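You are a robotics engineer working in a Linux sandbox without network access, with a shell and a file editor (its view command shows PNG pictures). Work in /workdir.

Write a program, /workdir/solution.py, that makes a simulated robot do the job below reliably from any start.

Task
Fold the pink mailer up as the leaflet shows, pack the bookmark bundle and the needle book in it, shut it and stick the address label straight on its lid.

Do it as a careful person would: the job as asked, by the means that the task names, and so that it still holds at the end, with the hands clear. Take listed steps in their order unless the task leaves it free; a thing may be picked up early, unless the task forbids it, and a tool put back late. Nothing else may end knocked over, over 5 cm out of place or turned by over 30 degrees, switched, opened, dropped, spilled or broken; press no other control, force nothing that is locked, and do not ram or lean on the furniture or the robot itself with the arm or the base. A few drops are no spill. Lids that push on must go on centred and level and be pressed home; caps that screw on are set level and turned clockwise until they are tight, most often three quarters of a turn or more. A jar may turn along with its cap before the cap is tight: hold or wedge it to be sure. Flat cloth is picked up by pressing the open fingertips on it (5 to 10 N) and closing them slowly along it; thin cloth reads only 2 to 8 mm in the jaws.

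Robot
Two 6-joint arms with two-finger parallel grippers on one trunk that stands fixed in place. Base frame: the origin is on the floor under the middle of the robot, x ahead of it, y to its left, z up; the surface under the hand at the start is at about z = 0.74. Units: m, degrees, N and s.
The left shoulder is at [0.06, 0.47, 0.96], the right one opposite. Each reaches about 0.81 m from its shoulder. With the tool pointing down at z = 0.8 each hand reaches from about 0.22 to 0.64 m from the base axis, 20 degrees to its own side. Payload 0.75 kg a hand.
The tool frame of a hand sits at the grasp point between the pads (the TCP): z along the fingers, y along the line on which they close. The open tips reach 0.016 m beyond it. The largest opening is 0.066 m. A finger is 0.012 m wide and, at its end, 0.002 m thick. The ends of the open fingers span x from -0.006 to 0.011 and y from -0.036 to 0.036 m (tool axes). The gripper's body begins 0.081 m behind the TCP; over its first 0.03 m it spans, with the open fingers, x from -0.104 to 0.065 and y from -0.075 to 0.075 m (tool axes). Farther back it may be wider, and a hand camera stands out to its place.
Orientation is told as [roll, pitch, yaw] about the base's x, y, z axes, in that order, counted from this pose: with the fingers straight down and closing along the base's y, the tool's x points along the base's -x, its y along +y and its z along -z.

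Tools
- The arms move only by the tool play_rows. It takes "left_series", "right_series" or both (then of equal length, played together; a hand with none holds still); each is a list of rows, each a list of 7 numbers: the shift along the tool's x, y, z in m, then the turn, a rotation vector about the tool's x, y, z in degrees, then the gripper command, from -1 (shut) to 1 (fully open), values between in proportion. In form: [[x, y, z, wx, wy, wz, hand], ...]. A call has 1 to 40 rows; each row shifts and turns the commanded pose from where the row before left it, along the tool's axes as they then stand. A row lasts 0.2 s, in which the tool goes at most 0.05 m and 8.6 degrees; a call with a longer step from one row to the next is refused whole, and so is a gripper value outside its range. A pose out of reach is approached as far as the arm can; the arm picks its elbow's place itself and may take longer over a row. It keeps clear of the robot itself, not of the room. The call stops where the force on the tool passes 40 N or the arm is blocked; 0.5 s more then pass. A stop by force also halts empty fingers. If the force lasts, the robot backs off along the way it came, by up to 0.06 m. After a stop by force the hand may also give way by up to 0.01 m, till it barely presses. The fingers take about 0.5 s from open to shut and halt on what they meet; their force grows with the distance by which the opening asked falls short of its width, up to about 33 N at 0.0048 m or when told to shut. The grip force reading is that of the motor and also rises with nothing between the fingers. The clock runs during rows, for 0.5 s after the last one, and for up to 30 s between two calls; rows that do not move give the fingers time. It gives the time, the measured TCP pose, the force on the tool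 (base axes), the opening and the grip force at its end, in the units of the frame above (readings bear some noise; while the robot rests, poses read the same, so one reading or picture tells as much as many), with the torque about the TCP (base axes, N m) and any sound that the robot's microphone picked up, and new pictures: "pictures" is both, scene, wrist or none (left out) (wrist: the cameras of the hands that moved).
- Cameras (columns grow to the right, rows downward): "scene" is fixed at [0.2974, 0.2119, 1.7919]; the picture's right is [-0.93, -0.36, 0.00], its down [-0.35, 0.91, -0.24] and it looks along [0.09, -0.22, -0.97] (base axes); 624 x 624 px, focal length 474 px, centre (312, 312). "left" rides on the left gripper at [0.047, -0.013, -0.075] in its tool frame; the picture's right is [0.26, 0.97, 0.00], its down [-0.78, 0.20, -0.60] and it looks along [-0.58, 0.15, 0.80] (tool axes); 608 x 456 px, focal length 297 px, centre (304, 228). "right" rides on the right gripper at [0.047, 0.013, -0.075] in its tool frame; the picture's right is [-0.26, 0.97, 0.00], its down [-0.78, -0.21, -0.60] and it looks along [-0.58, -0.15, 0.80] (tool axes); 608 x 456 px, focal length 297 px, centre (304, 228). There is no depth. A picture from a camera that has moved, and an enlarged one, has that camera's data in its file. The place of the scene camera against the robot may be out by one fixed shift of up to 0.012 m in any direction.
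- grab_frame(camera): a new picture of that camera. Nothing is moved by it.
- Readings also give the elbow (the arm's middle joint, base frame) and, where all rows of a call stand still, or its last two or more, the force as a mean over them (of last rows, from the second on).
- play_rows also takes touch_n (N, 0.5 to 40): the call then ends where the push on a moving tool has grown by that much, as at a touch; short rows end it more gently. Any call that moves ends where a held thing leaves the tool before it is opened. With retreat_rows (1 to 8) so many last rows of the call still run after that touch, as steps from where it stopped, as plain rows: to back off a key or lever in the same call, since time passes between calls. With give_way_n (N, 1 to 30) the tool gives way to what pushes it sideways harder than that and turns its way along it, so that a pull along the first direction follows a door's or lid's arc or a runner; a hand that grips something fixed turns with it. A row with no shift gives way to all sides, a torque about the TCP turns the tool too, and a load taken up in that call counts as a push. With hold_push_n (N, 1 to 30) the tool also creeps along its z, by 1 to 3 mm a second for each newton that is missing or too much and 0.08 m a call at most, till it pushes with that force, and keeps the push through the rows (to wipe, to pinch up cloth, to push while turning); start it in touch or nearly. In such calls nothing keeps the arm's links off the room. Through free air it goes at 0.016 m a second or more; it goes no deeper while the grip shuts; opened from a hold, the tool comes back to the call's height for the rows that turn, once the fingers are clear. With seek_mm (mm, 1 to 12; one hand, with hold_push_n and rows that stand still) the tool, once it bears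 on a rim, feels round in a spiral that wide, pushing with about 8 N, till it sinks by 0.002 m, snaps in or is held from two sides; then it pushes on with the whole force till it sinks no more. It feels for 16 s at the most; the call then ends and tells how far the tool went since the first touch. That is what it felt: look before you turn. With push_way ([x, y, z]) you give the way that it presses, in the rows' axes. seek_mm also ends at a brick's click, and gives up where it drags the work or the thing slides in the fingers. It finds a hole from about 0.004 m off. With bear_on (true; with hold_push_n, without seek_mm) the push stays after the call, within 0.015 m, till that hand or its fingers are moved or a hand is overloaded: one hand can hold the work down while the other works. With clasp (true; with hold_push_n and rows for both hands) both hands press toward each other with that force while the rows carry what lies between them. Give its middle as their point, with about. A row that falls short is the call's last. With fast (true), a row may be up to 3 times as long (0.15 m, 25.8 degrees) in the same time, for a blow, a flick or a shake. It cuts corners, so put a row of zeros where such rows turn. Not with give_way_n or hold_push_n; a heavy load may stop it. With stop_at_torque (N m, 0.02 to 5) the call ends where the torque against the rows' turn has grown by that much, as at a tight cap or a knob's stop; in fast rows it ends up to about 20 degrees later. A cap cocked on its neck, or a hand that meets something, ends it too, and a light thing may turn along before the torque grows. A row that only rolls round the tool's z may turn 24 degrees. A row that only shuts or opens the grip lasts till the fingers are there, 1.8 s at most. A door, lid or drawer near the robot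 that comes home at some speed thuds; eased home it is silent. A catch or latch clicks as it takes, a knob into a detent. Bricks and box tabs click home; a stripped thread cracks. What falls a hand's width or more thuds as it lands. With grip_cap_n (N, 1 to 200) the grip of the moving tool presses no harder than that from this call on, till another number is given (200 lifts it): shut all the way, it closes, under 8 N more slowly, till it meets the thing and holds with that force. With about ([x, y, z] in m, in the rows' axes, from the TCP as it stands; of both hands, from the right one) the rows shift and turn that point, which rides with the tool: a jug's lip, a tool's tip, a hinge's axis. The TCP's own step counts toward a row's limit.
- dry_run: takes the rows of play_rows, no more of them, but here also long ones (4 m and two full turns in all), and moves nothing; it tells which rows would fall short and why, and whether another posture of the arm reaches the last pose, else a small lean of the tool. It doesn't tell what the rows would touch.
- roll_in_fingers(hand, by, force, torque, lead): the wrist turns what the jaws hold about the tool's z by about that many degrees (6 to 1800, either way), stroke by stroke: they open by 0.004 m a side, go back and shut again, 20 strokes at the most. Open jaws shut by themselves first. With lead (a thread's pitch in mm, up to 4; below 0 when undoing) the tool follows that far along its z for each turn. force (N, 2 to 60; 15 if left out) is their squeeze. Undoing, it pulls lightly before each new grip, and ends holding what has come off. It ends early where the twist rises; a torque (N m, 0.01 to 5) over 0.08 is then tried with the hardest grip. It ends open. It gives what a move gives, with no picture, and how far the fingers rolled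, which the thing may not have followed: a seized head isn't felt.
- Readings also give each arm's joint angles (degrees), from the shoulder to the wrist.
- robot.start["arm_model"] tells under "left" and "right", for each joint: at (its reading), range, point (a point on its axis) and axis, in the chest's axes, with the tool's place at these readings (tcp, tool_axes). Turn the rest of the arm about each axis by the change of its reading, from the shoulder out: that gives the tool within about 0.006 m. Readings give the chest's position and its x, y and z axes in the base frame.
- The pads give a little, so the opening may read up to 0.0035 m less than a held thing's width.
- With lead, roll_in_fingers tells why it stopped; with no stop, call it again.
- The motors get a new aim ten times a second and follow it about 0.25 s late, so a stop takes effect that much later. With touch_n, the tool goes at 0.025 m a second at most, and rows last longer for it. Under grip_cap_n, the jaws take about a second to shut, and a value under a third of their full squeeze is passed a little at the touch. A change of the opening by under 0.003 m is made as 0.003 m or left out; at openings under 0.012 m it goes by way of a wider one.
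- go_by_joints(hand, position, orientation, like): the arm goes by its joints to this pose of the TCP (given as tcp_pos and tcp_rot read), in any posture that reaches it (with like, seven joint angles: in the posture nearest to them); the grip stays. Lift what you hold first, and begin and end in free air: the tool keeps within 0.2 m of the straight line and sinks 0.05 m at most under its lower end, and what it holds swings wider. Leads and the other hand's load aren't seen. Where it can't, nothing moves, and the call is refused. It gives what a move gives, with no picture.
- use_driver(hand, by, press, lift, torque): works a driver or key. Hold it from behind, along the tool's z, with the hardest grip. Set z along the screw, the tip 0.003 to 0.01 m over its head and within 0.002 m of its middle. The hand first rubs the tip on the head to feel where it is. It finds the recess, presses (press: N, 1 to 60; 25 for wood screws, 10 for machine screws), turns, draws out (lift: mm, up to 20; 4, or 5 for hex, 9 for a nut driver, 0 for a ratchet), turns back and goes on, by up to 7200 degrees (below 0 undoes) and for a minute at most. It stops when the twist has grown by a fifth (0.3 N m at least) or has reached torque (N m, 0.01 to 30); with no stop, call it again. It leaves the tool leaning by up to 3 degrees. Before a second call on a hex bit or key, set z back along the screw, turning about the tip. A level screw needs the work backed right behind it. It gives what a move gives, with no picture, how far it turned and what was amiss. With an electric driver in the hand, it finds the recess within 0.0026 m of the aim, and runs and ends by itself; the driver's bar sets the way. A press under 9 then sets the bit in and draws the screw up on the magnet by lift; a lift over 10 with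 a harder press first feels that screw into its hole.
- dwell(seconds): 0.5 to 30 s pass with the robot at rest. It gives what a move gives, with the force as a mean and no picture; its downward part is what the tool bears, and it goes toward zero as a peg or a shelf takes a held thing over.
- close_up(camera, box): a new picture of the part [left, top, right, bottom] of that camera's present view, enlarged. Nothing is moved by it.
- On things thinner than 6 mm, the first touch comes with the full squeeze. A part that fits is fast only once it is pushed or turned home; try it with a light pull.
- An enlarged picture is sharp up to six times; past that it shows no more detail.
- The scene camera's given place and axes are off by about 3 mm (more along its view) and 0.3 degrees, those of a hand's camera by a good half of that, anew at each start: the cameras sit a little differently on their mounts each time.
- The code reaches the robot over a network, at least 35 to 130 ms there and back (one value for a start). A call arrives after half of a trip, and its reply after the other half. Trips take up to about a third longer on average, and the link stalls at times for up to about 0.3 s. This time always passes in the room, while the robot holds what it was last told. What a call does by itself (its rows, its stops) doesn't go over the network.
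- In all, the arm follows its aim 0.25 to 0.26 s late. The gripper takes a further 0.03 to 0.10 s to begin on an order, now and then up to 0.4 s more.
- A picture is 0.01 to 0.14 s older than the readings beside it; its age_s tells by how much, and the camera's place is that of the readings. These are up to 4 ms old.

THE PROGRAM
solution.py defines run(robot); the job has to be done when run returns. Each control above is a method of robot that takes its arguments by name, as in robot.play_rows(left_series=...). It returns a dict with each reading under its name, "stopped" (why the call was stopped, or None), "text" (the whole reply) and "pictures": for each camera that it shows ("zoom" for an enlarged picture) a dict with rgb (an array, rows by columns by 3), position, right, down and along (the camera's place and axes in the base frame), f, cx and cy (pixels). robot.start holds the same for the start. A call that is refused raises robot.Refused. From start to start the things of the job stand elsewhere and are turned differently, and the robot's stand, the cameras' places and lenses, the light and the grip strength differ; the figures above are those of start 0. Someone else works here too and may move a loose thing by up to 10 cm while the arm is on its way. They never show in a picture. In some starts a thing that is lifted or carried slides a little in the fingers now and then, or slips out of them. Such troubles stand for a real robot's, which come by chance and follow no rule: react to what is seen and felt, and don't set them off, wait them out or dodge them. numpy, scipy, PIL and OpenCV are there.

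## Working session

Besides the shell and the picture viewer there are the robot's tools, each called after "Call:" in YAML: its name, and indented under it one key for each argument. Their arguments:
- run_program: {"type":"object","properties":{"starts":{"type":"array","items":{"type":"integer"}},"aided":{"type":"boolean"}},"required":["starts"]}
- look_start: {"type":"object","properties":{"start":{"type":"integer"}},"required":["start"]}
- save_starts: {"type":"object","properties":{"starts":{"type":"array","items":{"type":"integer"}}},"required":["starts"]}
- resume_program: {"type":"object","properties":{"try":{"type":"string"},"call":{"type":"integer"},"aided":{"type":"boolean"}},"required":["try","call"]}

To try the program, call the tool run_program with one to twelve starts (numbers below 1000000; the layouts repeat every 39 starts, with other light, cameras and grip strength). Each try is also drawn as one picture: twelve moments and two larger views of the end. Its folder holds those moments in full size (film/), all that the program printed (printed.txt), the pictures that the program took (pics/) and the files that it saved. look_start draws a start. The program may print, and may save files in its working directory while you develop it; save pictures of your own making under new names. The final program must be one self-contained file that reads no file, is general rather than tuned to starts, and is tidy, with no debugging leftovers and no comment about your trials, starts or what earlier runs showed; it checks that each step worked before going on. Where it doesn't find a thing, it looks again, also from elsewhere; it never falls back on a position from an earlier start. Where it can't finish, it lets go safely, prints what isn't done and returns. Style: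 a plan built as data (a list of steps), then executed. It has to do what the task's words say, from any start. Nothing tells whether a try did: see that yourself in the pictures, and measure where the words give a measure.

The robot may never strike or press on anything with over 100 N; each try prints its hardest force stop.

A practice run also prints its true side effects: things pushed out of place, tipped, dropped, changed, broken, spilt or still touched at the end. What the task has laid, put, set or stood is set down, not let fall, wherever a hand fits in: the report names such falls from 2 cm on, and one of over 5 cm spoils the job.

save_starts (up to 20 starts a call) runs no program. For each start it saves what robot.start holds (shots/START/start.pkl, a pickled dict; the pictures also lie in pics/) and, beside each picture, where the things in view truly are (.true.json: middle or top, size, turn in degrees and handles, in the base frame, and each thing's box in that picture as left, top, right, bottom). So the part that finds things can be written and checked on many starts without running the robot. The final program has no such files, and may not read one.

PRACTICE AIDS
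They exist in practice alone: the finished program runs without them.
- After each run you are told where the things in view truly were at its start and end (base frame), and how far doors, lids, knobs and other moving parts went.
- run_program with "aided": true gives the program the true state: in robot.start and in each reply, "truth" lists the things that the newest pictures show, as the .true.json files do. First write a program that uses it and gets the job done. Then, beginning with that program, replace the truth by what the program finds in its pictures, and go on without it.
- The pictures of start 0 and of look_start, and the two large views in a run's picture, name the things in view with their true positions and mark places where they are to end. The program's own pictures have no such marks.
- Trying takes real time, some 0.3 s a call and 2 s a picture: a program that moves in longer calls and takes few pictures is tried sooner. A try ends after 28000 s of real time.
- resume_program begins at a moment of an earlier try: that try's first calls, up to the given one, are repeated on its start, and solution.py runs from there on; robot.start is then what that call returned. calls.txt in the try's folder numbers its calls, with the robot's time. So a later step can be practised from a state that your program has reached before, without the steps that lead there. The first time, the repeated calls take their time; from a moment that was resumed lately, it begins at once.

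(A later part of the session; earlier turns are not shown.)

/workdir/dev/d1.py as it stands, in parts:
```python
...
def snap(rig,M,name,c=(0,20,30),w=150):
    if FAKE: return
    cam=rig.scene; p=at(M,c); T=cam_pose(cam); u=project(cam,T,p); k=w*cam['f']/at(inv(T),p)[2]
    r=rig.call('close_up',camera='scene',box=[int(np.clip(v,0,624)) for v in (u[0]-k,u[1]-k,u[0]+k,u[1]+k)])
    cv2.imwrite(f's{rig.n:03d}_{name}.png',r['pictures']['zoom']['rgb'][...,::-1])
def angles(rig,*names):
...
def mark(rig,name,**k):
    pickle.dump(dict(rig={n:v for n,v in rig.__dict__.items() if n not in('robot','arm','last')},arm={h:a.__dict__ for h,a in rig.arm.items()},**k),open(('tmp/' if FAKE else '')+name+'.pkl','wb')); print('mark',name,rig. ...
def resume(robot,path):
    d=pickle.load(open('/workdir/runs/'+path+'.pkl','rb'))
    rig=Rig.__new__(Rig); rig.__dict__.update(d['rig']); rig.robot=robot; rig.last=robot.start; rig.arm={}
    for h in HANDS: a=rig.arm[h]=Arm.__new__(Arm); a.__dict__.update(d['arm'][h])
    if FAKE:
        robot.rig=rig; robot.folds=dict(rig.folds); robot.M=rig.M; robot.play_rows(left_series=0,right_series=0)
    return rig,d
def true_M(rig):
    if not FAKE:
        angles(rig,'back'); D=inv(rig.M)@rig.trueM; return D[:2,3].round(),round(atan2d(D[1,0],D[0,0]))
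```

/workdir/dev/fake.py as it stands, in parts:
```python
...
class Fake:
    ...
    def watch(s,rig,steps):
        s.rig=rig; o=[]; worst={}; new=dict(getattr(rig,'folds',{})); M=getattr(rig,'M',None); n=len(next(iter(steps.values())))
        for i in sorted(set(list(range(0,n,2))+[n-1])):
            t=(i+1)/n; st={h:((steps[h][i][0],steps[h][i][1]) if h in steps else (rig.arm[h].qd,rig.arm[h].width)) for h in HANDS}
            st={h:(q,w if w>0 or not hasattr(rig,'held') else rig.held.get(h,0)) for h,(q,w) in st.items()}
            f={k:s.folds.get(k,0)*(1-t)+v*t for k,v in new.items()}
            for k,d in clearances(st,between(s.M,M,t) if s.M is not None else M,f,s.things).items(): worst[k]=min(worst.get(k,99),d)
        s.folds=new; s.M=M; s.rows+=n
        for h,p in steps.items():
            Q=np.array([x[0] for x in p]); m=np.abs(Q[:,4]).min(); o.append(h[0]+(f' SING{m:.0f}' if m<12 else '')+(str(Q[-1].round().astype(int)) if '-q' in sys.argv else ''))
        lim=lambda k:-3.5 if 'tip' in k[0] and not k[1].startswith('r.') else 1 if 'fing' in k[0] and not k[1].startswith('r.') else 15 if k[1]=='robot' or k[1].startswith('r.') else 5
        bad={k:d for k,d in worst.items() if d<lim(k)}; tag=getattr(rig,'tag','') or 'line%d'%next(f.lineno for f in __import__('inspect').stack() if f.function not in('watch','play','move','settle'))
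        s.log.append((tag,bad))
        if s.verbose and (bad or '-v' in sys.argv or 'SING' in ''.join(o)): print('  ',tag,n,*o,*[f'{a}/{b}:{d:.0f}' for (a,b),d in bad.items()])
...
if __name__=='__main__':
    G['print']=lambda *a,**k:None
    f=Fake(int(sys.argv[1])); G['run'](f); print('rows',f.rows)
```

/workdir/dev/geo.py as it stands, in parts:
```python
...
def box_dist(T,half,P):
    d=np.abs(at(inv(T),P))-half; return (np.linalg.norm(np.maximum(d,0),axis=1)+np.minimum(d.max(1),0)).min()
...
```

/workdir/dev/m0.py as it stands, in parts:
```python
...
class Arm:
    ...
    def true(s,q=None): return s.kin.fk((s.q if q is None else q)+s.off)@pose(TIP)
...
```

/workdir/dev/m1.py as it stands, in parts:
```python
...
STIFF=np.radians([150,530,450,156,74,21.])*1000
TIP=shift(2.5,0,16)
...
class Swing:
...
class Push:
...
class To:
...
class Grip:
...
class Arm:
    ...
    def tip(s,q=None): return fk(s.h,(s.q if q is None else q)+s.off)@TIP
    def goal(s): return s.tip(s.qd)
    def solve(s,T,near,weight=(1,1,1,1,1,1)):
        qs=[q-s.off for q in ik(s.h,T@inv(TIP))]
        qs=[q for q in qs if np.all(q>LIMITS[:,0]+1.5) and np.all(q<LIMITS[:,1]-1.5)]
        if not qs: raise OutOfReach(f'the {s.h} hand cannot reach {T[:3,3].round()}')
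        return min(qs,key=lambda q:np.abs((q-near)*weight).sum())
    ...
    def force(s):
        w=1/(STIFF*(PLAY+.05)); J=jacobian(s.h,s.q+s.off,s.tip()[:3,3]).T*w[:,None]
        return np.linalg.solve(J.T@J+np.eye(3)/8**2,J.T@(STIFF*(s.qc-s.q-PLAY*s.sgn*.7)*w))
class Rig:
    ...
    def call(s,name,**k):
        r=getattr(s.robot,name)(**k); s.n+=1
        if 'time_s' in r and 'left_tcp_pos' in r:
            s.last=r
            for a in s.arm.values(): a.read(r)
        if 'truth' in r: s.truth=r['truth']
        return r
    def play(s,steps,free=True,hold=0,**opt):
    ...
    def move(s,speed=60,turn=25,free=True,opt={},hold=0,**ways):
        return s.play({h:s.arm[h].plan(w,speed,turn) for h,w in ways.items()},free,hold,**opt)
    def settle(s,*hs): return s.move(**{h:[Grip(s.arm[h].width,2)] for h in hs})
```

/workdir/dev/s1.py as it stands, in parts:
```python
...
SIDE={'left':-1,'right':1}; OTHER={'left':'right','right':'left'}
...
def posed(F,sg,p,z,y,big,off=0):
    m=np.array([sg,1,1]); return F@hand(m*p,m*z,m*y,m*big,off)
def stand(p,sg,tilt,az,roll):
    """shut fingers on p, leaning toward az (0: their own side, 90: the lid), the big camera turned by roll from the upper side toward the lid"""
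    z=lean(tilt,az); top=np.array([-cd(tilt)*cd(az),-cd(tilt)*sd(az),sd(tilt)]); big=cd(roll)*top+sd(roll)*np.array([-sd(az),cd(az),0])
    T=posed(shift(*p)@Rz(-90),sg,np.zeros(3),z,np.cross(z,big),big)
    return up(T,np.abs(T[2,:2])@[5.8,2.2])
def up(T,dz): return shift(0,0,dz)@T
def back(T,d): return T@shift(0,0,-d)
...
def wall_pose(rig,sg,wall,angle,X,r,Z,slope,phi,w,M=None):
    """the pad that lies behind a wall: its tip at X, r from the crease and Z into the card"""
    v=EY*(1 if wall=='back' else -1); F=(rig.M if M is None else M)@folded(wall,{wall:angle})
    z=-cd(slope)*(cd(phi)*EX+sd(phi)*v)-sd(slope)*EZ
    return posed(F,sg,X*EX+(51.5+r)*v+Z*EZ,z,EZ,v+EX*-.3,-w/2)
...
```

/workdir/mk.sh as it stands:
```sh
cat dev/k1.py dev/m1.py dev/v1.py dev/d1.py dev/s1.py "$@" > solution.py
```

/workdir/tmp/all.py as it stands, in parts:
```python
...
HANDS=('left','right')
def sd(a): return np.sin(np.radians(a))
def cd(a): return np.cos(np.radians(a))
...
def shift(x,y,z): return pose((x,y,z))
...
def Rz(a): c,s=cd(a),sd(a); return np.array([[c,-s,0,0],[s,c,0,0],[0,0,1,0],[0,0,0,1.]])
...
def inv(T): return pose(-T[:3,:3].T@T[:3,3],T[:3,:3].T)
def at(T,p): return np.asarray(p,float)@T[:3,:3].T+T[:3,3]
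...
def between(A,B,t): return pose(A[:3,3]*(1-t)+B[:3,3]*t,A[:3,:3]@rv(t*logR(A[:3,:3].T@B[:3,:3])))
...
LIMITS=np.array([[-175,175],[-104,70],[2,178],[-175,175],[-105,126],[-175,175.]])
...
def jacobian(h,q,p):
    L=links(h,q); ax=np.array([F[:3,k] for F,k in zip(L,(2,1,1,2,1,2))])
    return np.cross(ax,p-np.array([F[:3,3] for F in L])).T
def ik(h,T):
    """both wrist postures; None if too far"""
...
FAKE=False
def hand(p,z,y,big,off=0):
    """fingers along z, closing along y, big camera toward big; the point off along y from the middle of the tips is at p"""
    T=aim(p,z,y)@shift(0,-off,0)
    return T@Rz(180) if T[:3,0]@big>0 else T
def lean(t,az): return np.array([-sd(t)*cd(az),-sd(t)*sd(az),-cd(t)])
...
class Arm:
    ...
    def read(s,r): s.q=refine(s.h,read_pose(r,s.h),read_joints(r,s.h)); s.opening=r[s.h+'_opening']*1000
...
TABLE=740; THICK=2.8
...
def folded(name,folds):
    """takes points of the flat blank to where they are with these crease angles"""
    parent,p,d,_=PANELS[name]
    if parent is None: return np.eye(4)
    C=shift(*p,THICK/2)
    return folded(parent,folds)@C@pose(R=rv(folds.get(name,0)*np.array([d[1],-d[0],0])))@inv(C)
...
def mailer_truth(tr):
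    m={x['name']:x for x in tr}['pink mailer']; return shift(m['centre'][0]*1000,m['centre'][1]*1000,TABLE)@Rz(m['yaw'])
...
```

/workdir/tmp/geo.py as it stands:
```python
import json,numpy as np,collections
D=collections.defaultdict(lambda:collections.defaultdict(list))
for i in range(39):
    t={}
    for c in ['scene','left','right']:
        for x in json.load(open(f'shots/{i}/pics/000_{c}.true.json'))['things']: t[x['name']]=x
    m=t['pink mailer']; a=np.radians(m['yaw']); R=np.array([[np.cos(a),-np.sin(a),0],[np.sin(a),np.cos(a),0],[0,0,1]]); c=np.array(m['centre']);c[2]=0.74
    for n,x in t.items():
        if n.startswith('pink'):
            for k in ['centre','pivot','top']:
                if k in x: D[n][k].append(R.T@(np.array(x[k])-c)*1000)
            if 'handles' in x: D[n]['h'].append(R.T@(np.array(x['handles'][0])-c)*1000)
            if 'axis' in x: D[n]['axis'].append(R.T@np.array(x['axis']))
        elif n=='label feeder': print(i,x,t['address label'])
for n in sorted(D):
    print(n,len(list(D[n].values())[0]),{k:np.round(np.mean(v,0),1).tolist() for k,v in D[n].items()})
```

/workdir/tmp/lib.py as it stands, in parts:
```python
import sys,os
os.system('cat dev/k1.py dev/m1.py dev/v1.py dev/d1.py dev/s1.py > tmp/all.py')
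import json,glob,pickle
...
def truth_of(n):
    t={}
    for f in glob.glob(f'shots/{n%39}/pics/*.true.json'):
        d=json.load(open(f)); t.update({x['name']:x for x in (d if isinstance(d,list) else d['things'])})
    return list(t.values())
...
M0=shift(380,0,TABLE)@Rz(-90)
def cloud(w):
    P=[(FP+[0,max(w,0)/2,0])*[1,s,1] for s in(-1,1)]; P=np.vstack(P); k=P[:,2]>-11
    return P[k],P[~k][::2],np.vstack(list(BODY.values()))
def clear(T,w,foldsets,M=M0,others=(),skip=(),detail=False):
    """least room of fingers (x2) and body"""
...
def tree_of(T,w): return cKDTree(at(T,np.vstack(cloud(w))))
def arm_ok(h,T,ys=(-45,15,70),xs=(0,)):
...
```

```bash
cd /workdir && python3 - <<'E'
s=open('dev/s1.py').read()
old=s[s.index("def stand("):s.index("def up(T,dz)")]
new='''def stand(M,sg,p,tilt,az,roll):
    """shut fingers on p, leaning toward az (0: their own side, 90: the lid), the big camera turned by roll from the upper side toward the lid"""
    z=lean(tilt,az); top=np.array([-cd(tilt)*cd(az),-cd(tilt)*sd(az),sd(tilt)]); big=cd(roll)*top+sd(roll)*np.array([-sd(az),cd(az),0])
    T=posed(M,sg,np.array(p,float),z,np.cross(z,big),big)
    return up(T,np.abs(T[2,:2])@[5.8,2.2])
'''
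open('dev/s1.py','w').write(s.replace(old,new))
E
cat > tmp/h1.py <<'E'
exec(open('tmp/lib.py').read())
class R: M=M0
oth=[tree_of(wall_pose(R,-1,'back',*k),k[-1]) for k in[(60,68,55,0,0,28,2.8),(45,68,72,0,4,20,50),(30,74,92,0,14,5,66)]]
Ms=[mailer_truth(truth_of(n)) for n in range(39)]
Ms+=[shift(x,y,TABLE)@Rz(a) for x,y in[(238,-60),(238,100),(384,-90),(384,110),(310,170)] for a in(-119,-90,-62)]
body=cloud(0)[2]; res=[]
for X,Y in[(15,0)]:
  for tilt in(25,35,45,55):
    for az in(30,15,0,-15,-30,-45,-60):
      for roll in range(-180,180,30):
        c=clear(stand(M0,1,(X,Y,3),tilt,az,roll),0,[{'back':62}],others=oth)
        if c[0]<10: continue
        sc=[]
        for M in Ms:
          for h in HANDS:
            T=stand(M,SIDE[h],(X,Y,3),tilt,az,roll); m,b=arm_ok(h,T,(0,))
            sc.append(min(m*3,box_dist(shift(-140,0,825),np.array([300,700,35]),at(T,body))-8) if m>0 else -9)
        res.append(((X,Y,tilt,az,roll,round(c[0])),np.array(sc)))
print(len(res)); best=np.full(len(Ms)*2,-9.); 
for i in range(6):
    k,s=max(res,key=lambda r:np.minimum(np.maximum(best,r[1]),15).sum()); best=np.maximum(best,s); print(k,(best<5).sum(),(best<12).sum())
print([(i//2,HANDS[i%2],round(b)) for i,b in enumerate(best) if b<8])
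E
time python3 tmp/h1.py
```

```text
140
(15, 0, 25, 0, 150, 13) 23 26
(15, 0, 35, -45, 30, 20) 15 16
(15, 0, 25, -15, 30, 20) 14 16
(15, 0, 25, -30, 0, 20) 14 15
(15, 0, 35, 0, 150, 10) 14 15
(15, 0, 25, 15, -60, 12) 14 15
[(21, 'right', -9), (22, 'left', -9), (28, 'right', -7), (33, 'left', -8), (33, 'right', -2), (36, 'left', -9), (39, 'right', -9), (40, 'left', -7), (40, 'right', -7), (41, 'left', -9), (42, 'right', -9), (43, 'left', -7), (43, 'right', -7), (44, 'left', -9)]
real	0m5.035s
user	0m5.177s
sys	0m0.040s
```

```bash
cd /workdir && sed -i 's/for X,Y in\[(15,0)\]/for X,Y in[(15,0),(0,12),(0,24)]/; s/for tilt in(25,35,45,55)/for tilt in(15,25,35,45)/; s/{.back.:62}/{"back":60}/; s/if c\[0\]<10/if c[0]<8/' tmp/h1.py && time python3 tmp/h1.py
```

```text
535
(15, 0, 25, 15, -30, 11) 19 22
(15, 0, 35, -30, 0, 20) 13 14
(0, 24, 15, -60, 0, 14) 10 11
(0, 12, 15, -15, 30, 14) 5 11
(15, 0, 25, 0, -180, 12) 5 11
(0, 24, 25, -30, 30, 15) 5 11
[(33, 'right', 8), (36, 'left', 2), (39, 'right', 3), (40, 'left', 6), (40, 'right', 6), (41, 'left', 2), (42, 'right', 3), (43, 'left', 6), (43, 'right', 6), (44, 'left', 2)]
real	0m17.029s
user	0m17.174s
sys	0m0.048s
```

```bash
cd /workdir && cat > tmp/h1.py <<'E'
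exec(open('tmp/lib.py').read())
class R: M=M0
oth=[tree_of(wall_pose(R,-1,'back',a,68,55,0,0,28,2.8),2.8) for a in(60,100)]
res=[]
for X,Y in[(0,22)]:
  for tilt in(35,40,45,50):
    for az in(-45,-60,-75,-90):
      for roll in range(-180,180,30):
        T=stand(M0,1,(X,Y,3),tilt,az,roll); m,b=arm_ok('right',T)
        if m<3: continue
        c=clear(T,0,[{'back':102}],others=oth); res.append((round(c[0]),c[1],X,Y,tilt,az,roll,round(m),b))
for r in sorted(res,reverse=True)[:16]: print(r)
E
time python3 tmp/h1.py
```

```text
(11, 'lid', 0, 22, 40, -90, -180, 3, 1)
(10, 'table', 0, 22, 45, -75, -120, 11, 1)
(10, 'lid', 0, 22, 45, -90, 120, 4, 1)
(10, 'lid', 0, 22, 45, -90, 90, 4, -1)
(8, 'table', 0, 22, 50, -75, -30, 11, 1)
(5, 'table', 0, 22, 50, -60, -60, 16, 1)
(5, 'table', 0, 22, 50, -75, -60, 11, 1)
(5, 'table', 0, 22, 50, -90, 60, 3, -1)
(5, 'lid', 0, 22, 45, -75, -90, 11, 1)
(5, 'lid', 0, 22, 45, -90, 60, 4, -1)
(5, 'lid', 0, 22, 40, -75, -120, 11, 1)
(5, 'lid', 0, 22, 40, -90, 150, 4, 1)
(5, 'lid', 0, 22, 40, -90, -150, 3, 1)
(4, 'lid', 0, 22, 45, -75, 120, 12, 1)
(4, 'lid', 0, 22, 40, -75, 150, 12, 1)
(3, 'lid', 0, 22, 40, -75, -150, 11, 1)
real	0m1.068s
user	0m1.218s
sys	0m0.040s
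```

```bash
cd /workdir && cat > dev/s1.py <<'E'
# ---------------------------------------------------------------- room for the hands
def box_points(x,y,z):
    return np.array(np.meshgrid(*[np.linspace(a,b,int((b-a)/15)+2) for a,b in(x,y,z)])).reshape(3,-1).T
HULL=np.vstack([box_points((-32,20),(-77,77),(-117,-88)),box_points((20,62),(-30,30),(-108,-83)),box_points((-122,-60),(-27,27),(-155,-110)),box_points((-33,33),(-33,33),(-235,-117))])
PLATFORM=(shift(-130,0,825),np.array([300,700,40]))
def box_distance(T,half,P):
    d=np.abs(at(inv(T),P))-half; return (np.linalg.norm(np.maximum(d,0),axis=1)+np.minimum(d.max(1),0)).min()
def ease(rig,h,poses):
    """how well a hand can go through these poses, and the way its wrist has to bend for that"""
    path=[between(A,B,t) for A,B in zip(poses,poses[1:]) for t in(0,.25,.5,.75)]+poses[-1:]
    qs=[ik(h,T@inv(TIP)) for T in path]
    if not all(qs): return -99,0
    q=np.array(qs)-rig.arm[h].off
    free=np.min([np.minimum(q-LIMITS[:,0],LIMITS[:,1]-q).min(2),np.abs(q[...,4])-10,(q[...,2]-25)/2],0).min(0)
    free[np.abs(np.diff(q,axis=0,prepend=q[:1])).max((0,2))>90]=-50
    P=np.vstack([at(T,HULL) for T in path[::2]])
    return min(2*free.max(),*[box_distance(*b,P) for b in(PLATFORM,*rig.things.values())]),(1,-1)[free.argmax()]
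def choose(rig,h,options,poses,enough=16):
    """the first option that leaves enough room, else the best: its rating, itself and the wrist's bend"""
    best=(-999,None,0)
    for o in options:
        score,bend=ease(rig,h,poses(o))
        if score>=enough: return enough,o,bend
        if score>best[0]: best=score,o,bend
    return best
# ---------------------------------------------------------------- folding
SIDE={'left':-1,'right':1}; OTHER={'left':'right','right':'left'}
EX,EY,EZ=np.eye(3)
def posed(F,sg,p,z,y,big,off=0):
    m=np.array([sg,1,1]); return F@hand(m*p,m*z,m*y,m*big,off)
def stand(M,sg,p,tilt,az,roll):
    """shut fingers on p, leaning toward az (0: their own side, 90: the lid), the big camera turned by roll from the upper side toward the lid"""
    z=lean(tilt,az); top=np.array([-cd(tilt)*cd(az),-cd(tilt)*sd(az),sd(tilt)]); big=cd(roll)*top+sd(roll)*np.array([-sd(az),cd(az),0])
    T=posed(M,sg,np.array(p,float),z,np.cross(z,big),big)
    return up(T,np.abs(T[2,:2])@[5.8,2.2])
def up(T,dz): return shift(0,0,dz)@T
def back(T,d): return T@shift(0,0,-d)
def moment(length,angle): return .08*length*min(angle,.45*angle+4.4)
def press(rig,h,T,force=25,bend=0):
    """shut fingers come down on the card at T and stay there"""
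    rig.move(**{h:[Grip(0,1),Swing(up(T,70),bend),up(T,8)]},speed=100); rig.settle(h)
    rig.move(**{h:[T,Push(0,0,-force)]},speed=20,free=False)
def let_up(rig,h,*then):
    rig.move(**{h:[Push(0,0,0),back(rig.arm[h].goal(),25),*then]},speed=100,free=False)
def pry_pose(M,sg,edge,out,span,big,side,t,w):
    T=posed(M,sg,np.array([*edge,2.6])-span*out,(sd(t)*out-cd(t)*EZ)*cd(side)+sd(side)*big,cd(t)*out+sd(t)*EZ,big,-w/2)
    return T@shift(-5.8*np.sign(side),0,0)
def pry(rig,h,name,P,span,grip,angle,bend):
    """one fingertip stands beside the crease, the other takes the cut edge and lifts it"""
    a=rig.arm[h]; w=min(66,span+5)
    rig.move(**{h:[Grip(w,1),Swing(up(P(-2,w),70),bend),up(P(-2,w),8)]},speed=100); rig.settle(h)
    rig.move(**{h:[P(-2,w),Push(0,0,-2*grip-4)]},speed=20,free=False); rig.held={h:span}
    rig.move(**{h:[Grip(0,9)]},free=False,opt=dict(grip_cap_n=grip)); w0=a.opening
    a.qd=a.solve(P(-2,w0),a.qd); rig.folds[name]=angle
    rig.move(**{h:[P(angle,w0)]},turn=15,free=False,hold=2); w1=a.opening; x=angles(rig,name); rig.held={}; rig.folds[name]=.55*(angle-8)
    rig.move(**{h:[Grip(66),Push(0,0,0),up(P(angle,w0),40)]},free=False,opt=dict(grip_cap_n=200))
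    print('pry',name,round(w0,1),round(w1,1),x,angles(rig,name))
def wall_pose(M,sg,wall,angle,X,r,Z,slope,phi,w):
    """the pad that lies behind a wall: its tip at X, r from the crease and Z into the card"""
    v=EY*(1 if wall=='back' else -1); F=M@folded(wall,{wall:angle})
    z=-cd(slope)*(cd(phi)*EX+sd(phi)*v)-sd(slope)*EZ
    return posed(F,sg,X*EX+(51.5+r)*v+Z*EZ,z,EZ,v-.3*EX,-w/2)
def lag(a,n):
    """the push along n that the arm lacks to be where it should"""
    J=n@jacobian(a.h,a.q+a.off,a.tip()[:3,3]); return n@(a.goal()-a.tip())[:3,3]/(J@(J/STIFF))
def swing_wall(rig,h,wall,keys,down=0,rest=None):
    a=rig.arm[h]; v=1 if wall=='back' else -1
    for k in keys:
        R=(rig.M@folded(wall,{wall:k[0]}))[:3,:3]; rig.folds[wall]=k[0]; rig.tag='%s%d'%(wall,k[0])
        need=moment(176,k[0]) if rest is None else 14*(k[0]-rest)
        rig.move(**{h:[To(wall_pose(rig.M,SIDE[h],wall,*k),R@[0,-v*down,need/k[2]+a.extra+1e-3],None if a.width<=0 else k[-1])]},speed=40,turn=15,free=False)
        a.extra=np.clip(a.extra+.8*lag(a,R[:,2]),-3,8)
        print(k[0],round(a.extra,1),angles(rig,wall,'lid','LR'[h=='right']+' wing','LR'[h=='right']+' '+wall+' ear'),(rig.M[:3,:3].T@a.force()).round(),round(a.opening,1))
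LIFT=[(0,135,118,2,45,-12,66),(0,122,118,2,45,-12,66),(12,116,115,-2,35,-8,66),(22,102,108,-2,24,-4,66),(32,74,92,0,14,5,66),(45,68,72,0,4,20,50),(60,68,55,0,0,28,20)]
STANDS=[((10,-5,3),35,-30,0),((10,-5,3),45,-20,0),((15,0,3),25,15,-30),((0,12,3),15,-15,30),((0,24,3),25,-30,30),((0,24,3),15,-60,0)]
def pinched(angle,slope=0,phi=28): return angle,68,55,0,slope,phi,2.8
def park(rig,h):
    rig.move(**{h:[Swing(stand(shift(330,0,TABLE)@Rz(-90),SIDE[h],(290,0,200),15,30,90),1)]})
def raise_back(rig,goal):
    M=rig.M; plans=[]
    for h in HANDS:
        sg=SIDE[h]; prying=lambda side:lambda t,w:pry_pose(M,sg,(129.1,168),EX,56,EY,side,t,w)
        p=choose(rig,h,(0,15,25,35),lambda side:[up(prying(side)(0,60),70),prying(side)(0,60),prying(side)(26,55)])
        l=choose(rig,h,[0],lambda _:[wall_pose(M,sg,'back',*k) for k in LIFT]+[wall_pose(goal,sg,'back',*pinched(t)) for t in(60,100,135)])
        s=choose(rig,OTHER[h],STANDS,lambda k:[up(stand(M,-sg,*k),70),stand(M,-sg,*k),stand(goal,-sg,(0,-10,3),35,-70,0)])
        plans.append((min(p[0],l[0],s[0])-p[1]/20,h,p,l,s))
    score,h,p,l,s=max(plans,key=lambda x:x[0]); o=OTHER[h]; sg=SIDE[h]; a=rig.arm[h]; print(round(score),h,*[(round(x[0]),*x[1:]) for x in(p,l,s)])
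    rig.tag='park'; park(rig,o)
    rig.tag='pry'; pry(rig,h,'LR'[h=='right']+' wing',lambda t,w:pry_pose(M,sg,(129.1,168),EX,56,EY,p[1],t,w),56,6,24,p[2])
    T=wall_pose(M,sg,'back',*LIFT[0])
    rig.tag='near'; rig.move(**{h:[Swing(up(T,60),l[2])]})
    rig.tag='hold'; press(rig,o,stand(M,-sg,*s[1]),18,s[2]); print('moved',true_M(rig),at(inv(M),rig.arm[o].tip()[:3,3]).round(1))
    rig.tag='under'; rig.move(**{h:[up(T,6)]}); rig.settle(h); a.extra=0; a.width=66
    swing_wall(rig,h,'back',LIFT); rig.held={h:2.8}; rig.folds['LR'[h=='right']+' wing']=0
    rig.move(**{h:[To(wall_pose(M,sg,'back',*pinched(60)),None,4),Grip(0,5)]},speed=10,free=False); mark(rig,'pinched',h=h)
    rig.tag='slide'; rig.M=goal; b=rig.arm[o]
    ends={h:To(wall_pose(goal,sg,'back',*pinched(60)),goal[:3,:3]@M[:3,:3].T@a.F),o:To(stand(goal,-sg,(0,-10,3),35,-70,0),(0,0,-12))}
    rig.move(**{o:[Push(0,0,-12)]},free=False); rig.together(ends,20); rig.move(**{o:[Push(0,0,-25)]},free=False)
    print('slid',true_M(rig),(inv(goal)@a.tip()@inv(wall_pose(np.eye(4),sg,'back',*pinched(60))))[:3,3].round(),at(inv(goal),b.tip()[:3,3]).round(1))
    if not FAKE: rig.M=rig.trueM
    swing_wall(rig,h,'back',[pinched(75)],3); swing_wall(rig,h,'back',[pinched(90)],10); swing_wall(rig,h,'back',[pinched(102)],18); mark(rig,'a102',h=h)
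    rig.tag='off'; let_up(rig,o,stand(rig.M,-sg,(170,-50,110),30,-40,0)); park(rig,o)
    swing_wall(rig,h,'back',[pinched(102),pinched(115)],16); swing_wall(rig,h,'back',[pinched(125),pinched(133),pinched(133)],11); snap(rig,rig.M,'a133',(0,0,50),170); mark(rig,'a133',h=h)
    rig.call('dwell',seconds=30); a.extra=0
    swing_wall(rig,h,'back',[pinched(t) for t in(115,100,82)],12,82)
    rig.tag='out'; T=wall_pose(rig.M,sg,'back',*pinched(82)); rig.move(**{h:[To(T,(0,0,0)),Grip(40),back(T,100)]},free=False); rig.held={}; print(angles(rig)); mark(rig,'backdone',h=h)
E
python3 - <<'E'
s=open('/workdir/dev/m1.py').read()
s+='''    def together(s,ends,n):
        """both hands go straight to their ends in the same n rows"""
        steps={}
        for h,e in ends.items():
            a=s.arm[h]; q=a.qd; steps[h]=[]
            for t in np.linspace(0,1,n+1)[1:]:
                q=a.solve(between(a.goal(),e.T,t),q); steps[h].append((q,a.width,a.F if e.F is None else a.F*(1-t)+np.array(e.F)*t))
        return s.play(steps,False)
'''
open('/workdir/dev/m1.py','w').write(s)
s=open('/workdir/dev/d1.py').read()
s+='''def things_from(truth):
    o={}
    for t in truth:
        c=np.array(t.get('centre',t.get('top',[0,0,0])))*1000; T=shift(c[0],c[1],TABLE)@Rz(t.get('yaw',0))
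        if t['name']=='address label': o['feeder']=(T@shift(0,36,38),np.array([60,71,38]))
        if t['name']=='white order tray': o['tray']=(T@shift(0,0,10),np.array([85,115,11]))
    return o
'''
s=s.replace("print('mark',name,rig.n)","FAKE or print('mark',name,rig.n)")
open('/workdir/dev/d1.py','w').write(s)
s=open('/workdir/dev/fake.py').read()
s=s.replace("G['print']=lambda *a,**k:None","G['print']=(lambda *a,**k:print(*a) if isinstance(a[1],str) and a[1] in HANDS else None) if '-p' in sys.argv else lambda *a,**k:None")
s=s.replace("'settle'))","'settle','together'))")
open('/workdir/dev/fake.py','w').write(s)
E
cat > dev/e14.py <<'E'
def run(robot):
    rig,_=resume(robot,'027_start24/cal') if not FAKE else (Rig(robot),0)
    if FAKE: rig.M=mailer_truth(robot.start['truth'])
    rig.folds={}; rig.things=things_from(robot.start['truth'])
    raise_back(rig,shift(380,40,TABLE)@Rz(-90))
E
sh mk.sh dev/e14.py; sed -i 's/if isinstance(a\[1\],str)/if len(a)>1 and isinstance(a[1],str)/' dev/fake.py; python3 dev/fake.py 24 -q -p
```

```text
7 left (16, 15, 1) (7, 0, -1) (16, ((10, -5, 3), 35, -30, 0), 1)
   near 19 l SING3[ -12   31  103  111  -39 -161]
   back0 2 l[ -13   40  101  102  -36 -150] l.fing+/L wing:1
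   back12 6 l[ -12   38  111   76  -43 -113] l.fing+/L wing:-0
   back22 6 l[-11  40 114  67 -56 -92] l.fing+/L wing:-0
   back32 6 l[-12  42 112  72 -66 -82] l.fing+/L wing:-2
   back45 7 l[-12  44 105  89 -70 -78] l.fing+/lid:-0 l.fing+/L wing:-1
   back60 6 l[-13  43 106  95 -65 -68] l.fing+/back:0 l.fing+/lid:0 l.fing+/L back ear:1 l.fing+/L wing:0 l.rail/L wing:3
   back60 10 l[-13  44 104  96 -65 -68] l.fing-/back:0 l.fing-/lid:0 l.fing-/L back ear:1 l.fing-/L wing:1 l.fing+/back:0 l.fing+/lid:0 l.fing+/L back ear:1 l.fing+/L wing:1 l.rail/L wing:2
   slide 3 r[ 58  53  71  19  23 -29] l.fing+/L back ear:-2 l.fing+/L wing:-1
   slide 20 l[-21  53  83 103 -69 -81] r[ 67  50  77 -45  36  81] l.fing-/back:0 l.fing-/lid:0 l.fing-/L back ear:1 l.fing-/L wing:1 l.tip+/L back ear:-4 l.fing+/back:-0 l.fing+/lid:-0 l.fing+/L back ear:-5 l.fing+/L wing:-3 l.rail/L wing:3
   slide 3 r[ 67  50  77 -45  36  81] l.fing-/back:0 l.fing-/lid:0 l.fing-/L back ear:1 l.fing-/L wing:1 l.fing+/back:0 l.fing+/lid:0 l.fing+/L back ear:1 l.fing+/L wing:1 l.rail/L wing:3
   back75 6 l[-23  46  95  97 -60 -62] l.fing-/back:0 l.fing-/lid:0 l.fing-/L back ear:1 l.fing-/L wing:1 l.fing+/back:0 l.fing+/lid:0 l.fing+/L back ear:1 l.fing+/L wing:1 l.rail/L wing:3
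   back90 5 l[-25  41 105  87 -53 -39] l.fing-/back:0 l.fing-/lid:0 l.fing-/L back ear:1 l.fing-/L wing:1 l.fing+/back:0 l.fing+/lid:0 l.fing+/L back ear:1 l.fing+/L wing:1 l.rail/L wing:3
   back102 4 l[-27  38 112  75 -50 -19] l.fing-/back:0 l.fing-/lid:0 l.fing-/L back ear:1 l.fing-/L wing:1 l.fing+/back:0 l.fing+/lid:0 l.fing+/L back ear:1 l.fing+/L wing:1 l.rail/L wing:3 r.D405/lid:-3 r.D405/tuck:-12
   off 19 r[ 52  10 123  -3  17   5] l.fing-/back:0 l.fing-/lid:0 l.fing-/L back ear:1 l.fing-/L wing:1 l.fing+/back:0 l.fing+/lid:0 l.fing+/L back ear:1 l.fing+/L wing:1 l.rail/L wing:3 r.D405/lid:-3 r.D405/tuck:-12
   off 7 r[ 24  -2 114  16  70 -12] l.fing-/back:0 l.fing-/lid:0 l.fing-/L back ear:1 l.fing-/L wing:1 l.fing+/back:0 l.fing+/lid:0 l.fing+/L back ear:1 l.fing+/L wing:1 l.rail/L wing:3
   back102 1 l[-27  38 112  75 -50 -19] l.fing-/back:0 l.fing-/lid:0 l.fing-/L back ear:1 l.fing-/L wing:1 l.fing+/back:0 l.fing+/lid:0 l.fing+/L back ear:1 l.fing+/L wing:1 l.rail/L wing:3
   back115 5 l[-30  38 119  60 -51   6] l.fing-/back:0 l.fing-/lid:0 l.fing-/L back ear:1 l.fing-/L wing:1 l.fing+/back:0 l.fing+/lid:0 l.fing+/L back ear:1 l.fing+/L wing:1 l.rail/L wing:3
   back125 4 l[-32  39 123  49 -54  24] l.fing-/back:0 l.fing-/lid:0 l.fing-/L back ear:1 l.fing-/L wing:1 l.fing+/back:0 l.fing+/lid:0 l.fing+/L back ear:1 l.fing+/L wing:1 l.rail/L wing:3
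   back133 3 l[-33  41 125  41 -59  37] l.fing-/back:0 l.fing-/lid:0 l.fing-/L back ear:1 l.fing-/L wing:1 l.fing+/back:0 l.fing+/lid:0 l.fing+/L back ear:1 l.fing+/L wing:1 l.rail/L wing:3
   back133 1 l[-33  41 125  41 -59  37] l.fing-/back:0 l.fing-/lid:0 l.fing-/L back ear:1 l.fing-/L wing:1 l.fing+/back:0 l.fing+/lid:0 l.fing+/L back ear:1 l.fing+/L wing:1 l.rail/L wing:3
   back115 6 l[-30  38 119  60 -51   6] l.fing-/back:0 l.fing-/lid:0 l.fing-/L back ear:1 l.fing-/L wing:1 l.fing+/back:0 l.fing+/lid:0 l.fing+/L back ear:1 l.fing+/L wing:1 l.rail/L wing:3
   back100 5 l[-27  39 111  77 -51 -22] l.fing-/back:0 l.fing-/lid:0 l.fing-/L back ear:1 l.fing-/L wing:1 l.fing+/back:0 l.fing+/lid:0 l.fing+/L back ear:1 l.fing+/L wing:1 l.rail/L wing:3
   back82 7 l[-24  43 100  93 -57 -52] l.fing-/back:0 l.fing-/lid:0 l.fing-/L back ear:1 l.fing-/L wing:1 l.fing+/back:0 l.fing+/lid:0 l.fing+/L back ear:1 l.fing+/L wing:1 l.rail/L wing:3
   out 13 l[-12  34 106 103 -64 -54] l.fing-/back:0 l.fing-/lid:0 l.fing-/L back ear:1 l.fing-/L wing:1 l.fing+/back:0 l.fing+/lid:0 l.fing+/L back ear:1 l.fing+/L wing:1 l.rail/L wing:3
rows 266
```

```bash
cd /workdir && python3 - <<'E'
s=open('dev/s1.py').read()
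s=s.replace("return angle,68,55,0,slope,phi,2.8","return angle,72,53,0,slope,phi,2.8").replace("(45,68,72,0,4,20,50),(60,68,55,0,0,28,20)","(45,72,72,0,4,20,50),(60,72,53,0,0,28,20)")
s=s.replace("s=choose(rig,OTHER[h],STANDS,lambda k:[up(stand(M,-sg,*k),70),stand(M,-sg,*k),stand(goal,-sg,(0,-10,3),35,-70,0)])","s=choose(rig,OTHER[h],[(k,((0,-10,3),35,-75,roll)) for k in STANDS for roll in(110,-90)],lambda k:[up(stand(M,-sg,*k[0]),70),stand(M,-sg,*k[0]),stand(goal,-sg,*k[1])])")
s=s.replace("stand(M,-sg,*s[1]),18","stand(M,-sg,*s[1][0]),18").replace("To(stand(goal,-sg,(0,-10,3),35,-70,0),(0,0,-12))","To(stand(goal,-sg,*s[1][1]),(0,0,-12))").replace("rig.together(ends,20)","rig.together(ends,30)")
s=s.replace("let_up(rig,o,stand(rig.M,-sg,(170,-50,110),30,-40,0)); park(rig,o)","let_up(rig,o,rig.M@shift(-sg*150,0,70)@inv(rig.M)@back(b.goal(),25)); park(rig,o)")
open('dev/s1.py','w').write(s)
s=open('dev/fake.py').read()
s=s.replace("else 1 if 'fing' in k[0]","else -1.9 if 'fing' in k[0]")
open('dev/fake.py','w').write(s)
E
sh mk.sh dev/e14.py; python3 dev/fake.py 24 -q -p
```

```text
7 left (16, 15, 1) (7, 0, -1) (16, (((10, -5, 3), 35, -30, 0), ((0, -10, 3), 35, -75, -90)), 1)
   near 19 l SING3[ -12   31  103  111  -39 -161]
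   back32 6 l[-12  42 112  72 -66 -82] l.fing+/L wing:-2
   slide 3 r[ 58  53  71  19  23 -29] l.fing+/L back ear:-2
   slide 30 l[-21  53  84 103 -69 -80] r[ 68  52  74 -45  41  -5] l.tip+/L back ear:-4 l.fing+/L back ear:-4 l.fing+/L wing:-2
   back133 3 l[-32  41 125  42 -59  37] l.rail/table:5
   back133 1 l[-32  41 125  42 -59  37] l.rail/table:5
rows 278
```

Call:
resume_program:
  try: "027_start24"
  call: 4
  aided: true

```text
start 24: the program ran to its end; ended at 129 s after 66 calls; force stops 0; side effects: none; picture: runs/029_start24/film.png
truly, at the start (base frame, m): pink mailer middle [0.38, 0.101, 0.741], turned -79.0 degrees; bookmark bundle middle [0.538, 0.422, 0.753], turned -84.0 degrees; pink mailer inside top [0.384, 0.102, 0.743], turned -79.0 degrees; needle book middle [0.433, 0.414, 0.753], turned -90.0 degrees; address label middle [0.429, -0.276, 0.815], turned -107.0 degrees; pink mailer right front ear middle [0.322, -0.022, 0.741], turned to -0.0 degrees (shut 90.0, open 0.0); pink mailer right outer wall middle [0.402, -0.017, 0.741], turned to -0.0 degrees (shut 90.0, open 0.0); pink mailer front wall middle [0.301, 0.086, 0.741], turned to 0.0 degrees (shut 90.0, open 0.0); pink mailer right wall top middle [0.409, -0.05, 0.741], turned to -0.0 degrees (shut 90.0, open 0.0); pink mailer right inner wall middle [0.414, -0.081, 0.741], turned to -0.0 degrees (shut 90.0, open 0.0); white order tray middle [0.483, 0.418, 0.746], turned -86.0 degrees; pink mailer left lid wing middle [0.519, 0.23, 0.741], turned to 0.0 degrees (shut 90.0, open 0.0); pink mailer left back ear middle [0.437, 0.224, 0.741], turned to 0.0 degrees (shut 90.0, open 0.0); pink mailer left inner wall middle [0.345, 0.283, 0.741], turned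 to -0.0 degrees (shut 90.0, open 0.0); pink mailer right back ear middle [0.479, 0.008, 0.741], turned to 0.0 degrees (shut 90.0, open 0.0); pink mailer left wall top middle [0.351, 0.252, 0.741], turned to -0.0 degrees (shut 90.0, open 0.0)
truly, at the end (base frame, m): pink mailer middle [0.372, 0.063, 0.742], turned -77.0 degrees; bookmark bundle middle [0.538, 0.422, 0.753], turned -84.0 degrees; pink mailer inside top [0.376, 0.064, 0.743], turned -77.0 degrees; needle book middle [0.433, 0.414, 0.753], turned -90.0 degrees; address label middle [0.429, -0.276, 0.815], turned -107.0 degrees; pink mailer left back ear middle [0.425, 0.188, 0.742], turned to 0.2 degrees (shut 90.0, open 0.0); pink mailer left inner wall middle [0.331, 0.244, 0.742], turned to 0.0 degrees (shut 90.0, open 0.0); pink mailer left wall top middle [0.338, 0.213, 0.742], turned to 0.0 degrees (shut 90.0, open 0.0); pink mailer left outer wall middle [0.345, 0.181, 0.742], turned to 0.0 degrees (shut 90.0, open 0.0); pink mailer left lid wing middle [0.508, 0.191, 0.756], turned to 42.9 degrees (shut 90.0, open 0.0); pink mailer left front ear middle [0.27, 0.153, 0.742], turned to 0.0 degrees (shut 90.0, open 0.0); pink mailer back wall middle [0.451, 0.081, 0.742], turned to -0.0 degrees (shut 90.0, open 0.0); white order tray middle [0.483, 0.418, 0.746], turned -86.0 degrees; pink mailer lid middle [0.529, 0.099, 0.742], turned to -0.0 degrees (shut 90.0, open 0.0); label feeder middle [0.475, -0.29, 0.777], turned -107.0 degrees; pink mailer front wall middle [0.293, 0.045, 0.742], turned to 0.1 degrees (shut 90.0, open 0.0)
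truly, parts that move: pink mailer right front ear turns from 90 (shut) to 0 (open) degrees: -0 at the start, -0 to -0 on the way, 0 at the end; pink mailer right outer wall turns from 90 (shut) to 0 (open) degrees: -0 at the start, -0 to 0.3 on the way, 0 at the end; pink mailer front wall turns from 90 (shut) to 0 (open) degrees: 0 at the start, 0 to 0.1 on the way, 0.1 at the end; pink mailer right wall top turns from 90 (shut) to 0 (open) degrees: -0 at the start, -0 to -0 on the way, -0 at the end; pink mailer right inner wall turns from 90 (shut) to 0 (open) degrees: -0 at the start, -0 to -0 on the way, -0 at the end; pink mailer left lid wing turns from 90 (shut) to 0 (open) degrees: 0 at the start, 0 to 87.9 on the way, 42.9 at the end; pink mailer left back ear turns from 90 (shut) to 0 (open) degrees: 0 at the start, 0 to 0.2 on the way, 0.2 at the end; pink mailer left inner wall turns from 90 (shut) to 0 (open) degrees: -0 at the start, -0 to -0 on the way, 0 at the end
15 left (16, 15, 1) (16, 0, -1) (16, (((10, -5, 3), 35, -30, 0), ((0, -10, 3), 35, -75, -90)), 1)
pry L wing 52.8 51.4 LW=28 @[379 102 742]-79 LW=8 @[380 101 742]-80
moved (array([ 1., -2.]), -1) [11.9 -5.4  5.3]
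0 -0.0 back=0 lid=-0 LBE=0 LW=8 @[380 101 741]-80 [3. 3. 6.] 66.1
0 -0.0 back=0 lid=-0 LBE=0 LW=8 @[380 101 741]-80 [ 8.  3. -1.] 66.1
12 0.0 back=2 lid=1 LBE=0 LW=17 @[380 101 741]-80 [-1. -3.  6.] 66.1
22 0.0 back=8 lid=4 LBE=0 LW=28 @[380 101 741]-80 [ 1. -4.  4.] 66.1
32 0.1 back=7 lid=5 LBE=0 LW=88 @[380 101 741]-80 [ 5. -2.  2.] 66.1
45 0.0 back=-0 lid=0 LBE=0 LW=43 @[380 101 741]-80 [-3. -3.  2.] 50.4
60 -0.1 back=-0 lid=0 LBE=0 LW=43 @[380 101 741]-80 [1. 0. 2.] 19.9
mark pinched 35
slid (array([-25.,  -8.]), 13) [  3. -12.   3.] [ -4.  -14.3   2.5]
75 -0.2 back=-0 lid=0 LBE=0 LW=43 @[372  65 741]-77 [2. 1. 3.] 0.0
90 -0.4 back=-0 lid=0 LBE=0 LW=43 @[372  64 741]-77 [-1. -1.  4.] 0.0
102 -0.6 back=-0 lid=0 LBE=0 LW=43 @[372  64 741]-77 [-13.  -9.   7.] 0.0
mark a102 46
102 -0.8 back=-0 lid=-0 LBE=0 LW=43 @[372  63 742]-77 [-1. -1.  4.] 0.0
115 -1.0 back=-0 lid=-0 LBE=0 LW=43 @[372  63 742]-77 [-4. -4.  8.] 0.0
125 -1.1 back=-0 lid=-0 LBE=0 LW=43 @[372  63 742]-77 [ 0. -2.  6.] 0.0
133 -1.3 back=-0 lid=-0 LBE=0 LW=43 @[372  63 742]-77 [ 2. -2.  3.] 0.0
133 -1.5 back=-0 lid=-0 LBE=0 LW=43 @[372  63 742]-77 [ 1. -3.  3.] 0.0
mark a133 59
115 -0.1 back=-0 lid=-0 LBE=0 LW=43 @[372  63 742]-77 [-8. -7.  7.] 0.0
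100 -0.2 back=-0 lid=-0 LBE=0 LW=43 @[372  63 742]-77 [-2. -2.  5.] 0.0
82 -0.2 back=-0 lid=-0 LBE=0 LW=43 @[372  63 742]-77 [-3. -3.  4.] 0.0
LW=43 @[372  63 742]-77
mark backdone 70
```

```bash
cd /workdir && python3 - <<'E'
s=open('dev/s1.py').read()
i=s.index("LIFT=["); j=s.index("\n",i)
s=s[:i]+"LIFT=[(0,135,118,2,45,-12,66),(0,118,118,2,45,-12,66),(10,113,118,10,32,-8,66),(22,107,118,18,20,-4,66),(22,90,112,10,18,0,66),(22,72,104,5,16,0,66),(33,72,82,2,10,8,66),(45,72,66,0,4,20,50),(60,72,53,0,0,28,20)]"+s[j:]
s=s.replace("swing_wall(rig,h,'back',LIFT); rig.held","swing_wall(rig,h,'back',LIFT)\n    if not FAKE and rig.true['back']<40: return\n    rig.held")
s=s.replace("rig.move(**{h:[up(T,6)]}); rig.settle(h); a.extra=0; a.width=66","rig.move(**{h:[up(T,6)]}); rig.settle(h); a.extra=0; a.width=66; mark(rig,'under')")
open('dev/s1.py','w').write(s)
E
sh mk.sh dev/e14.py; python3 dev/fake.py 24 -q -p
```

```text
11 left (16, 15, 1) (12, 0, -1) (16, (((10, -5, 3), 35, -30, 0), ((0, -10, 3), 35, -75, -90)), 1)
   near 19 l SING3[ -12   31  103  111  -39 -161]
   back0 3 l[ -14   40  101  102  -35 -151] l.fing+/L wing:-3
   back10 7 l[ -11   38  109   77  -46 -116] l.tip+/L wing:-4 l.fing+/L wing:-3
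   back22 3 l[-10  41 110  73 -62 -96] l.fing+/L wing:-5
   back22 3 l[-12  44 109  70 -64 -94] l.fing+/L wing:-9
   back33 5 l[-12  44 110  76 -69 -82] l.fing+/L wing:-7
   back45 6 l[-11  45 107  89 -70 -76] l.fing+/L wing:-2
   slide 3 r[ 58  53  71  19  23 -29] l.fing+/L back ear:-2
   slide 30 l[-21  53  84 103 -69 -80] r[ 68  52  74 -45  41  -5] l.tip+/L back ear:-4 l.fing+/L back ear:-4 l.fing+/L wing:-2
   back133 3 l[-32  41 125  42 -59  37] l.rail/table:5
   back133 1 l[-32  41 125  42 -59  37] l.rail/table:5
rows 285
```

Call:
resume_program:
  try: "027_start24"
  call: 4
  aided: true

```text
start 24: the program ran to its end; ended at 62 s after 34 calls; force stops 0; side effects: order box is still touched; picture: runs/030_start24/film.png
truly, at the start (base frame, m): pink mailer middle [0.38, 0.101, 0.741], turned -79.0 degrees; bookmark bundle middle [0.538, 0.422, 0.753], turned -84.0 degrees; pink mailer inside top [0.384, 0.102, 0.743], turned -79.0 degrees; needle book middle [0.433, 0.414, 0.753], turned -90.0 degrees; address label middle [0.429, -0.276, 0.815], turned -107.0 degrees; pink mailer right front ear middle [0.322, -0.022, 0.741], turned to -0.0 degrees (shut 90.0, open 0.0); pink mailer right outer wall middle [0.402, -0.017, 0.741], turned to -0.0 degrees (shut 90.0, open 0.0); pink mailer front wall middle [0.301, 0.086, 0.741], turned to 0.0 degrees (shut 90.0, open 0.0); pink mailer right wall top middle [0.409, -0.05, 0.741], turned to -0.0 degrees (shut 90.0, open 0.0); pink mailer right inner wall middle [0.414, -0.081, 0.741], turned to -0.0 degrees (shut 90.0, open 0.0); white order tray middle [0.483, 0.418, 0.746], turned -86.0 degrees; pink mailer left lid wing middle [0.519, 0.23, 0.741], turned to 0.0 degrees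 (shut 90.0, open 0.0); pink mailer left back ear middle [0.437, 0.224, 0.741], turned to 0.0 degrees (shut 90.0, open 0.0); pink mailer left inner wall middle [0.345, 0.283, 0.741], turned to -0.0 degrees (shut 90.0, open 0.0); pink mailer right back ear middle [0.479, 0.008, 0.741], turned to 0.0 degrees (shut 90.0, open 0.0); pink mailer left wall top middle [0.351, 0.252, 0.741], turned to -0.0 degrees (shut 90.0, open 0.0)
truly, at the end (base frame, m): pink mailer middle [0.38, 0.101, 0.741], turned -80.0 degrees; bookmark bundle middle [0.538, 0.422, 0.753], turned -84.0 degrees; pink mailer inside top [0.384, 0.101, 0.743], turned -80.0 degrees; needle book middle [0.433, 0.414, 0.753], turned -90.0 degrees; address label middle [0.429, -0.276, 0.815], turned -107.0 degrees; pink mailer left back ear middle [0.439, 0.223, 0.742], turned to 0.2 degrees (shut 90.0, open 0.0); pink mailer front wall middle [0.3, 0.086, 0.742], turned to 0.1 degrees (shut 90.0, open 0.0); pink mailer left outer wall middle [0.359, 0.219, 0.742], turned to 0.0 degrees (shut 90.0, open 0.0); pink mailer back wall middle [0.46, 0.115, 0.741], turned to -0.0 degrees (shut 90.0, open 0.0); pink mailer left lid wing middle [0.521, 0.222, 0.757], turned to 45.4 degrees (shut 90.0, open 0.0); pink mailer right outer wall middle [0.401, -0.018, 0.742], turned to 0.0 degrees (shut 90.0, open 0.0); pink mailer left wall top middle [0.353, 0.252, 0.742], turned to -0.0 degrees (shut 90.0, open 0.0); pink mailer right front ear middle [0.321, -0.022, 0.742], turned to 0.1 degrees (shut 90.0, open 0.0); pink mailer right back ear middle [0.477, 0.006, 0.741], turned to 0.0 degrees (shut 90.0, open 0.0); pink mailer left inner wall middle [0.347, 0.283, 0.742], turned to -0.0 degrees (shut 90.0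, open 0.0); pink mailer lid middle [0.538, 0.129, 0.742], turned to 0.2 degrees (shut 90.0, open 0.0)
truly, parts that move: pink mailer right front ear turns from 90 (shut) to 0 (open) degrees: -0 at the start, -0 to 0.1 on the way, 0.1 at the end; pink mailer right outer wall turns from 90 (shut) to 0 (open) degrees: -0 at the start, -0 to -0 on the way, 0 at the end; pink mailer front wall turns from 90 (shut) to 0 (open) degrees: 0 at the start, 0 to 0.1 on the way, 0.1 at the end; pink mailer right wall top turns from 90 (shut) to 0 (open) degrees: -0 at the start, -0 to -0 on the way, -0 at the end; pink mailer right inner wall turns from 90 (shut) to 0 (open) degrees: -0 at the start, -0 to -0 on the way, -0 at the end; pink mailer left lid wing turns from 90 (shut) to 0 (open) degrees: 0 at the start, 0 to 90.2 on the way, 45.4 at the end; pink mailer left back ear turns from 90 (shut) to 0 (open) degrees: 0 at the start, 0 to 0.2 on the way, 0.2 at the end; pink mailer left inner wall turns from 90 (shut) to 0 (open) degrees: -0 at the start, -0 to -0 on the way, -0 at the end
15 left (16, 15, 1) (16, 0, -1) (16, (((10, -5, 3), 35, -30, 0), ((0, -10, 3), 35, -75, -90)), 1)
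pry L wing 52.8 51.4 LW=29 @[379 103 742]-79 LW=8 @[380 102 742]-80
moved (array([ 1., -2.]), -1) [10.5 -6.1  5.5]
mark under 20
0 -0.0 back=0 lid=-0 LBE=0 LW=8 @[380 101 741]-80 [5. 6. 4.] 66.1
0 -0.1 back=0 lid=-0 LBE=0 LW=8 @[380 101 741]-80 [8. 5. 3.] 66.1
10 0.0 back=5 lid=2 LBE=0 LW=20 @[380 101 741]-80 [-0. -1.  3.] 66.1
22 0.0 back=12 lid=6 LBE=0 LW=41 @[380 101 741]-80 [4. 4. 4.] 66.1
22 0.0 back=5 lid=4 LBE=0 LW=63 @[380 101 741]-80 [ 4. -1.  1.] 66.1
22 0.0 back=1 lid=3 LBE=0 LW=90 @[380 101 741]-80 [ 6. -0.  1.] 66.1
33 -0.0 back=-0 lid=0 LBE=0 LW=45 @[380 101 741]-80 [4. 2. 1.] 66.1
45 -0.1 back=-0 lid=0 LBE=0 LW=45 @[380 101 741]-80 [5. 4. 3.] 49.3
60 -0.2 back=-0 lid=0 LBE=0 LW=45 @[380 101 741]-80 [2. 1. 2.] 19.9
```

```bash
cd /workdir && python3 - <<'E'
s=open('dev/s1.py').read()
i=s.index("LIFT=["); j=s.index("\n",i)
s=s[:i]+"LIFT=[(0,135,116,2,42,-12,66),(0,118,116,2,42,-12,66),(2,68,110,3,36,-10,66),(15,68,100,-3,26,-4,66),(30,72,82,0,12,8,66),(45,72,66,0,4,20,50),(60,72,53,0,0,28,20)]"+s[j:]
open('dev/s1.py','w').write(s)
E
sh mk.sh dev/e14.py; python3 dev/fake.py 24 -q -p | head -3
```

```text
6 left (16, 15, 1) (7, 0, -1) (16, (((10, -5, 3), 35, -30, 0), ((0, -10, 3), 35, -75, -90)), 1)
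   near 19 l SING3[ -11   31  105  105  -40 -154]
   back0 3 l[ -13   40  103   95  -37 -144] l.fing+/L wing:-3
```

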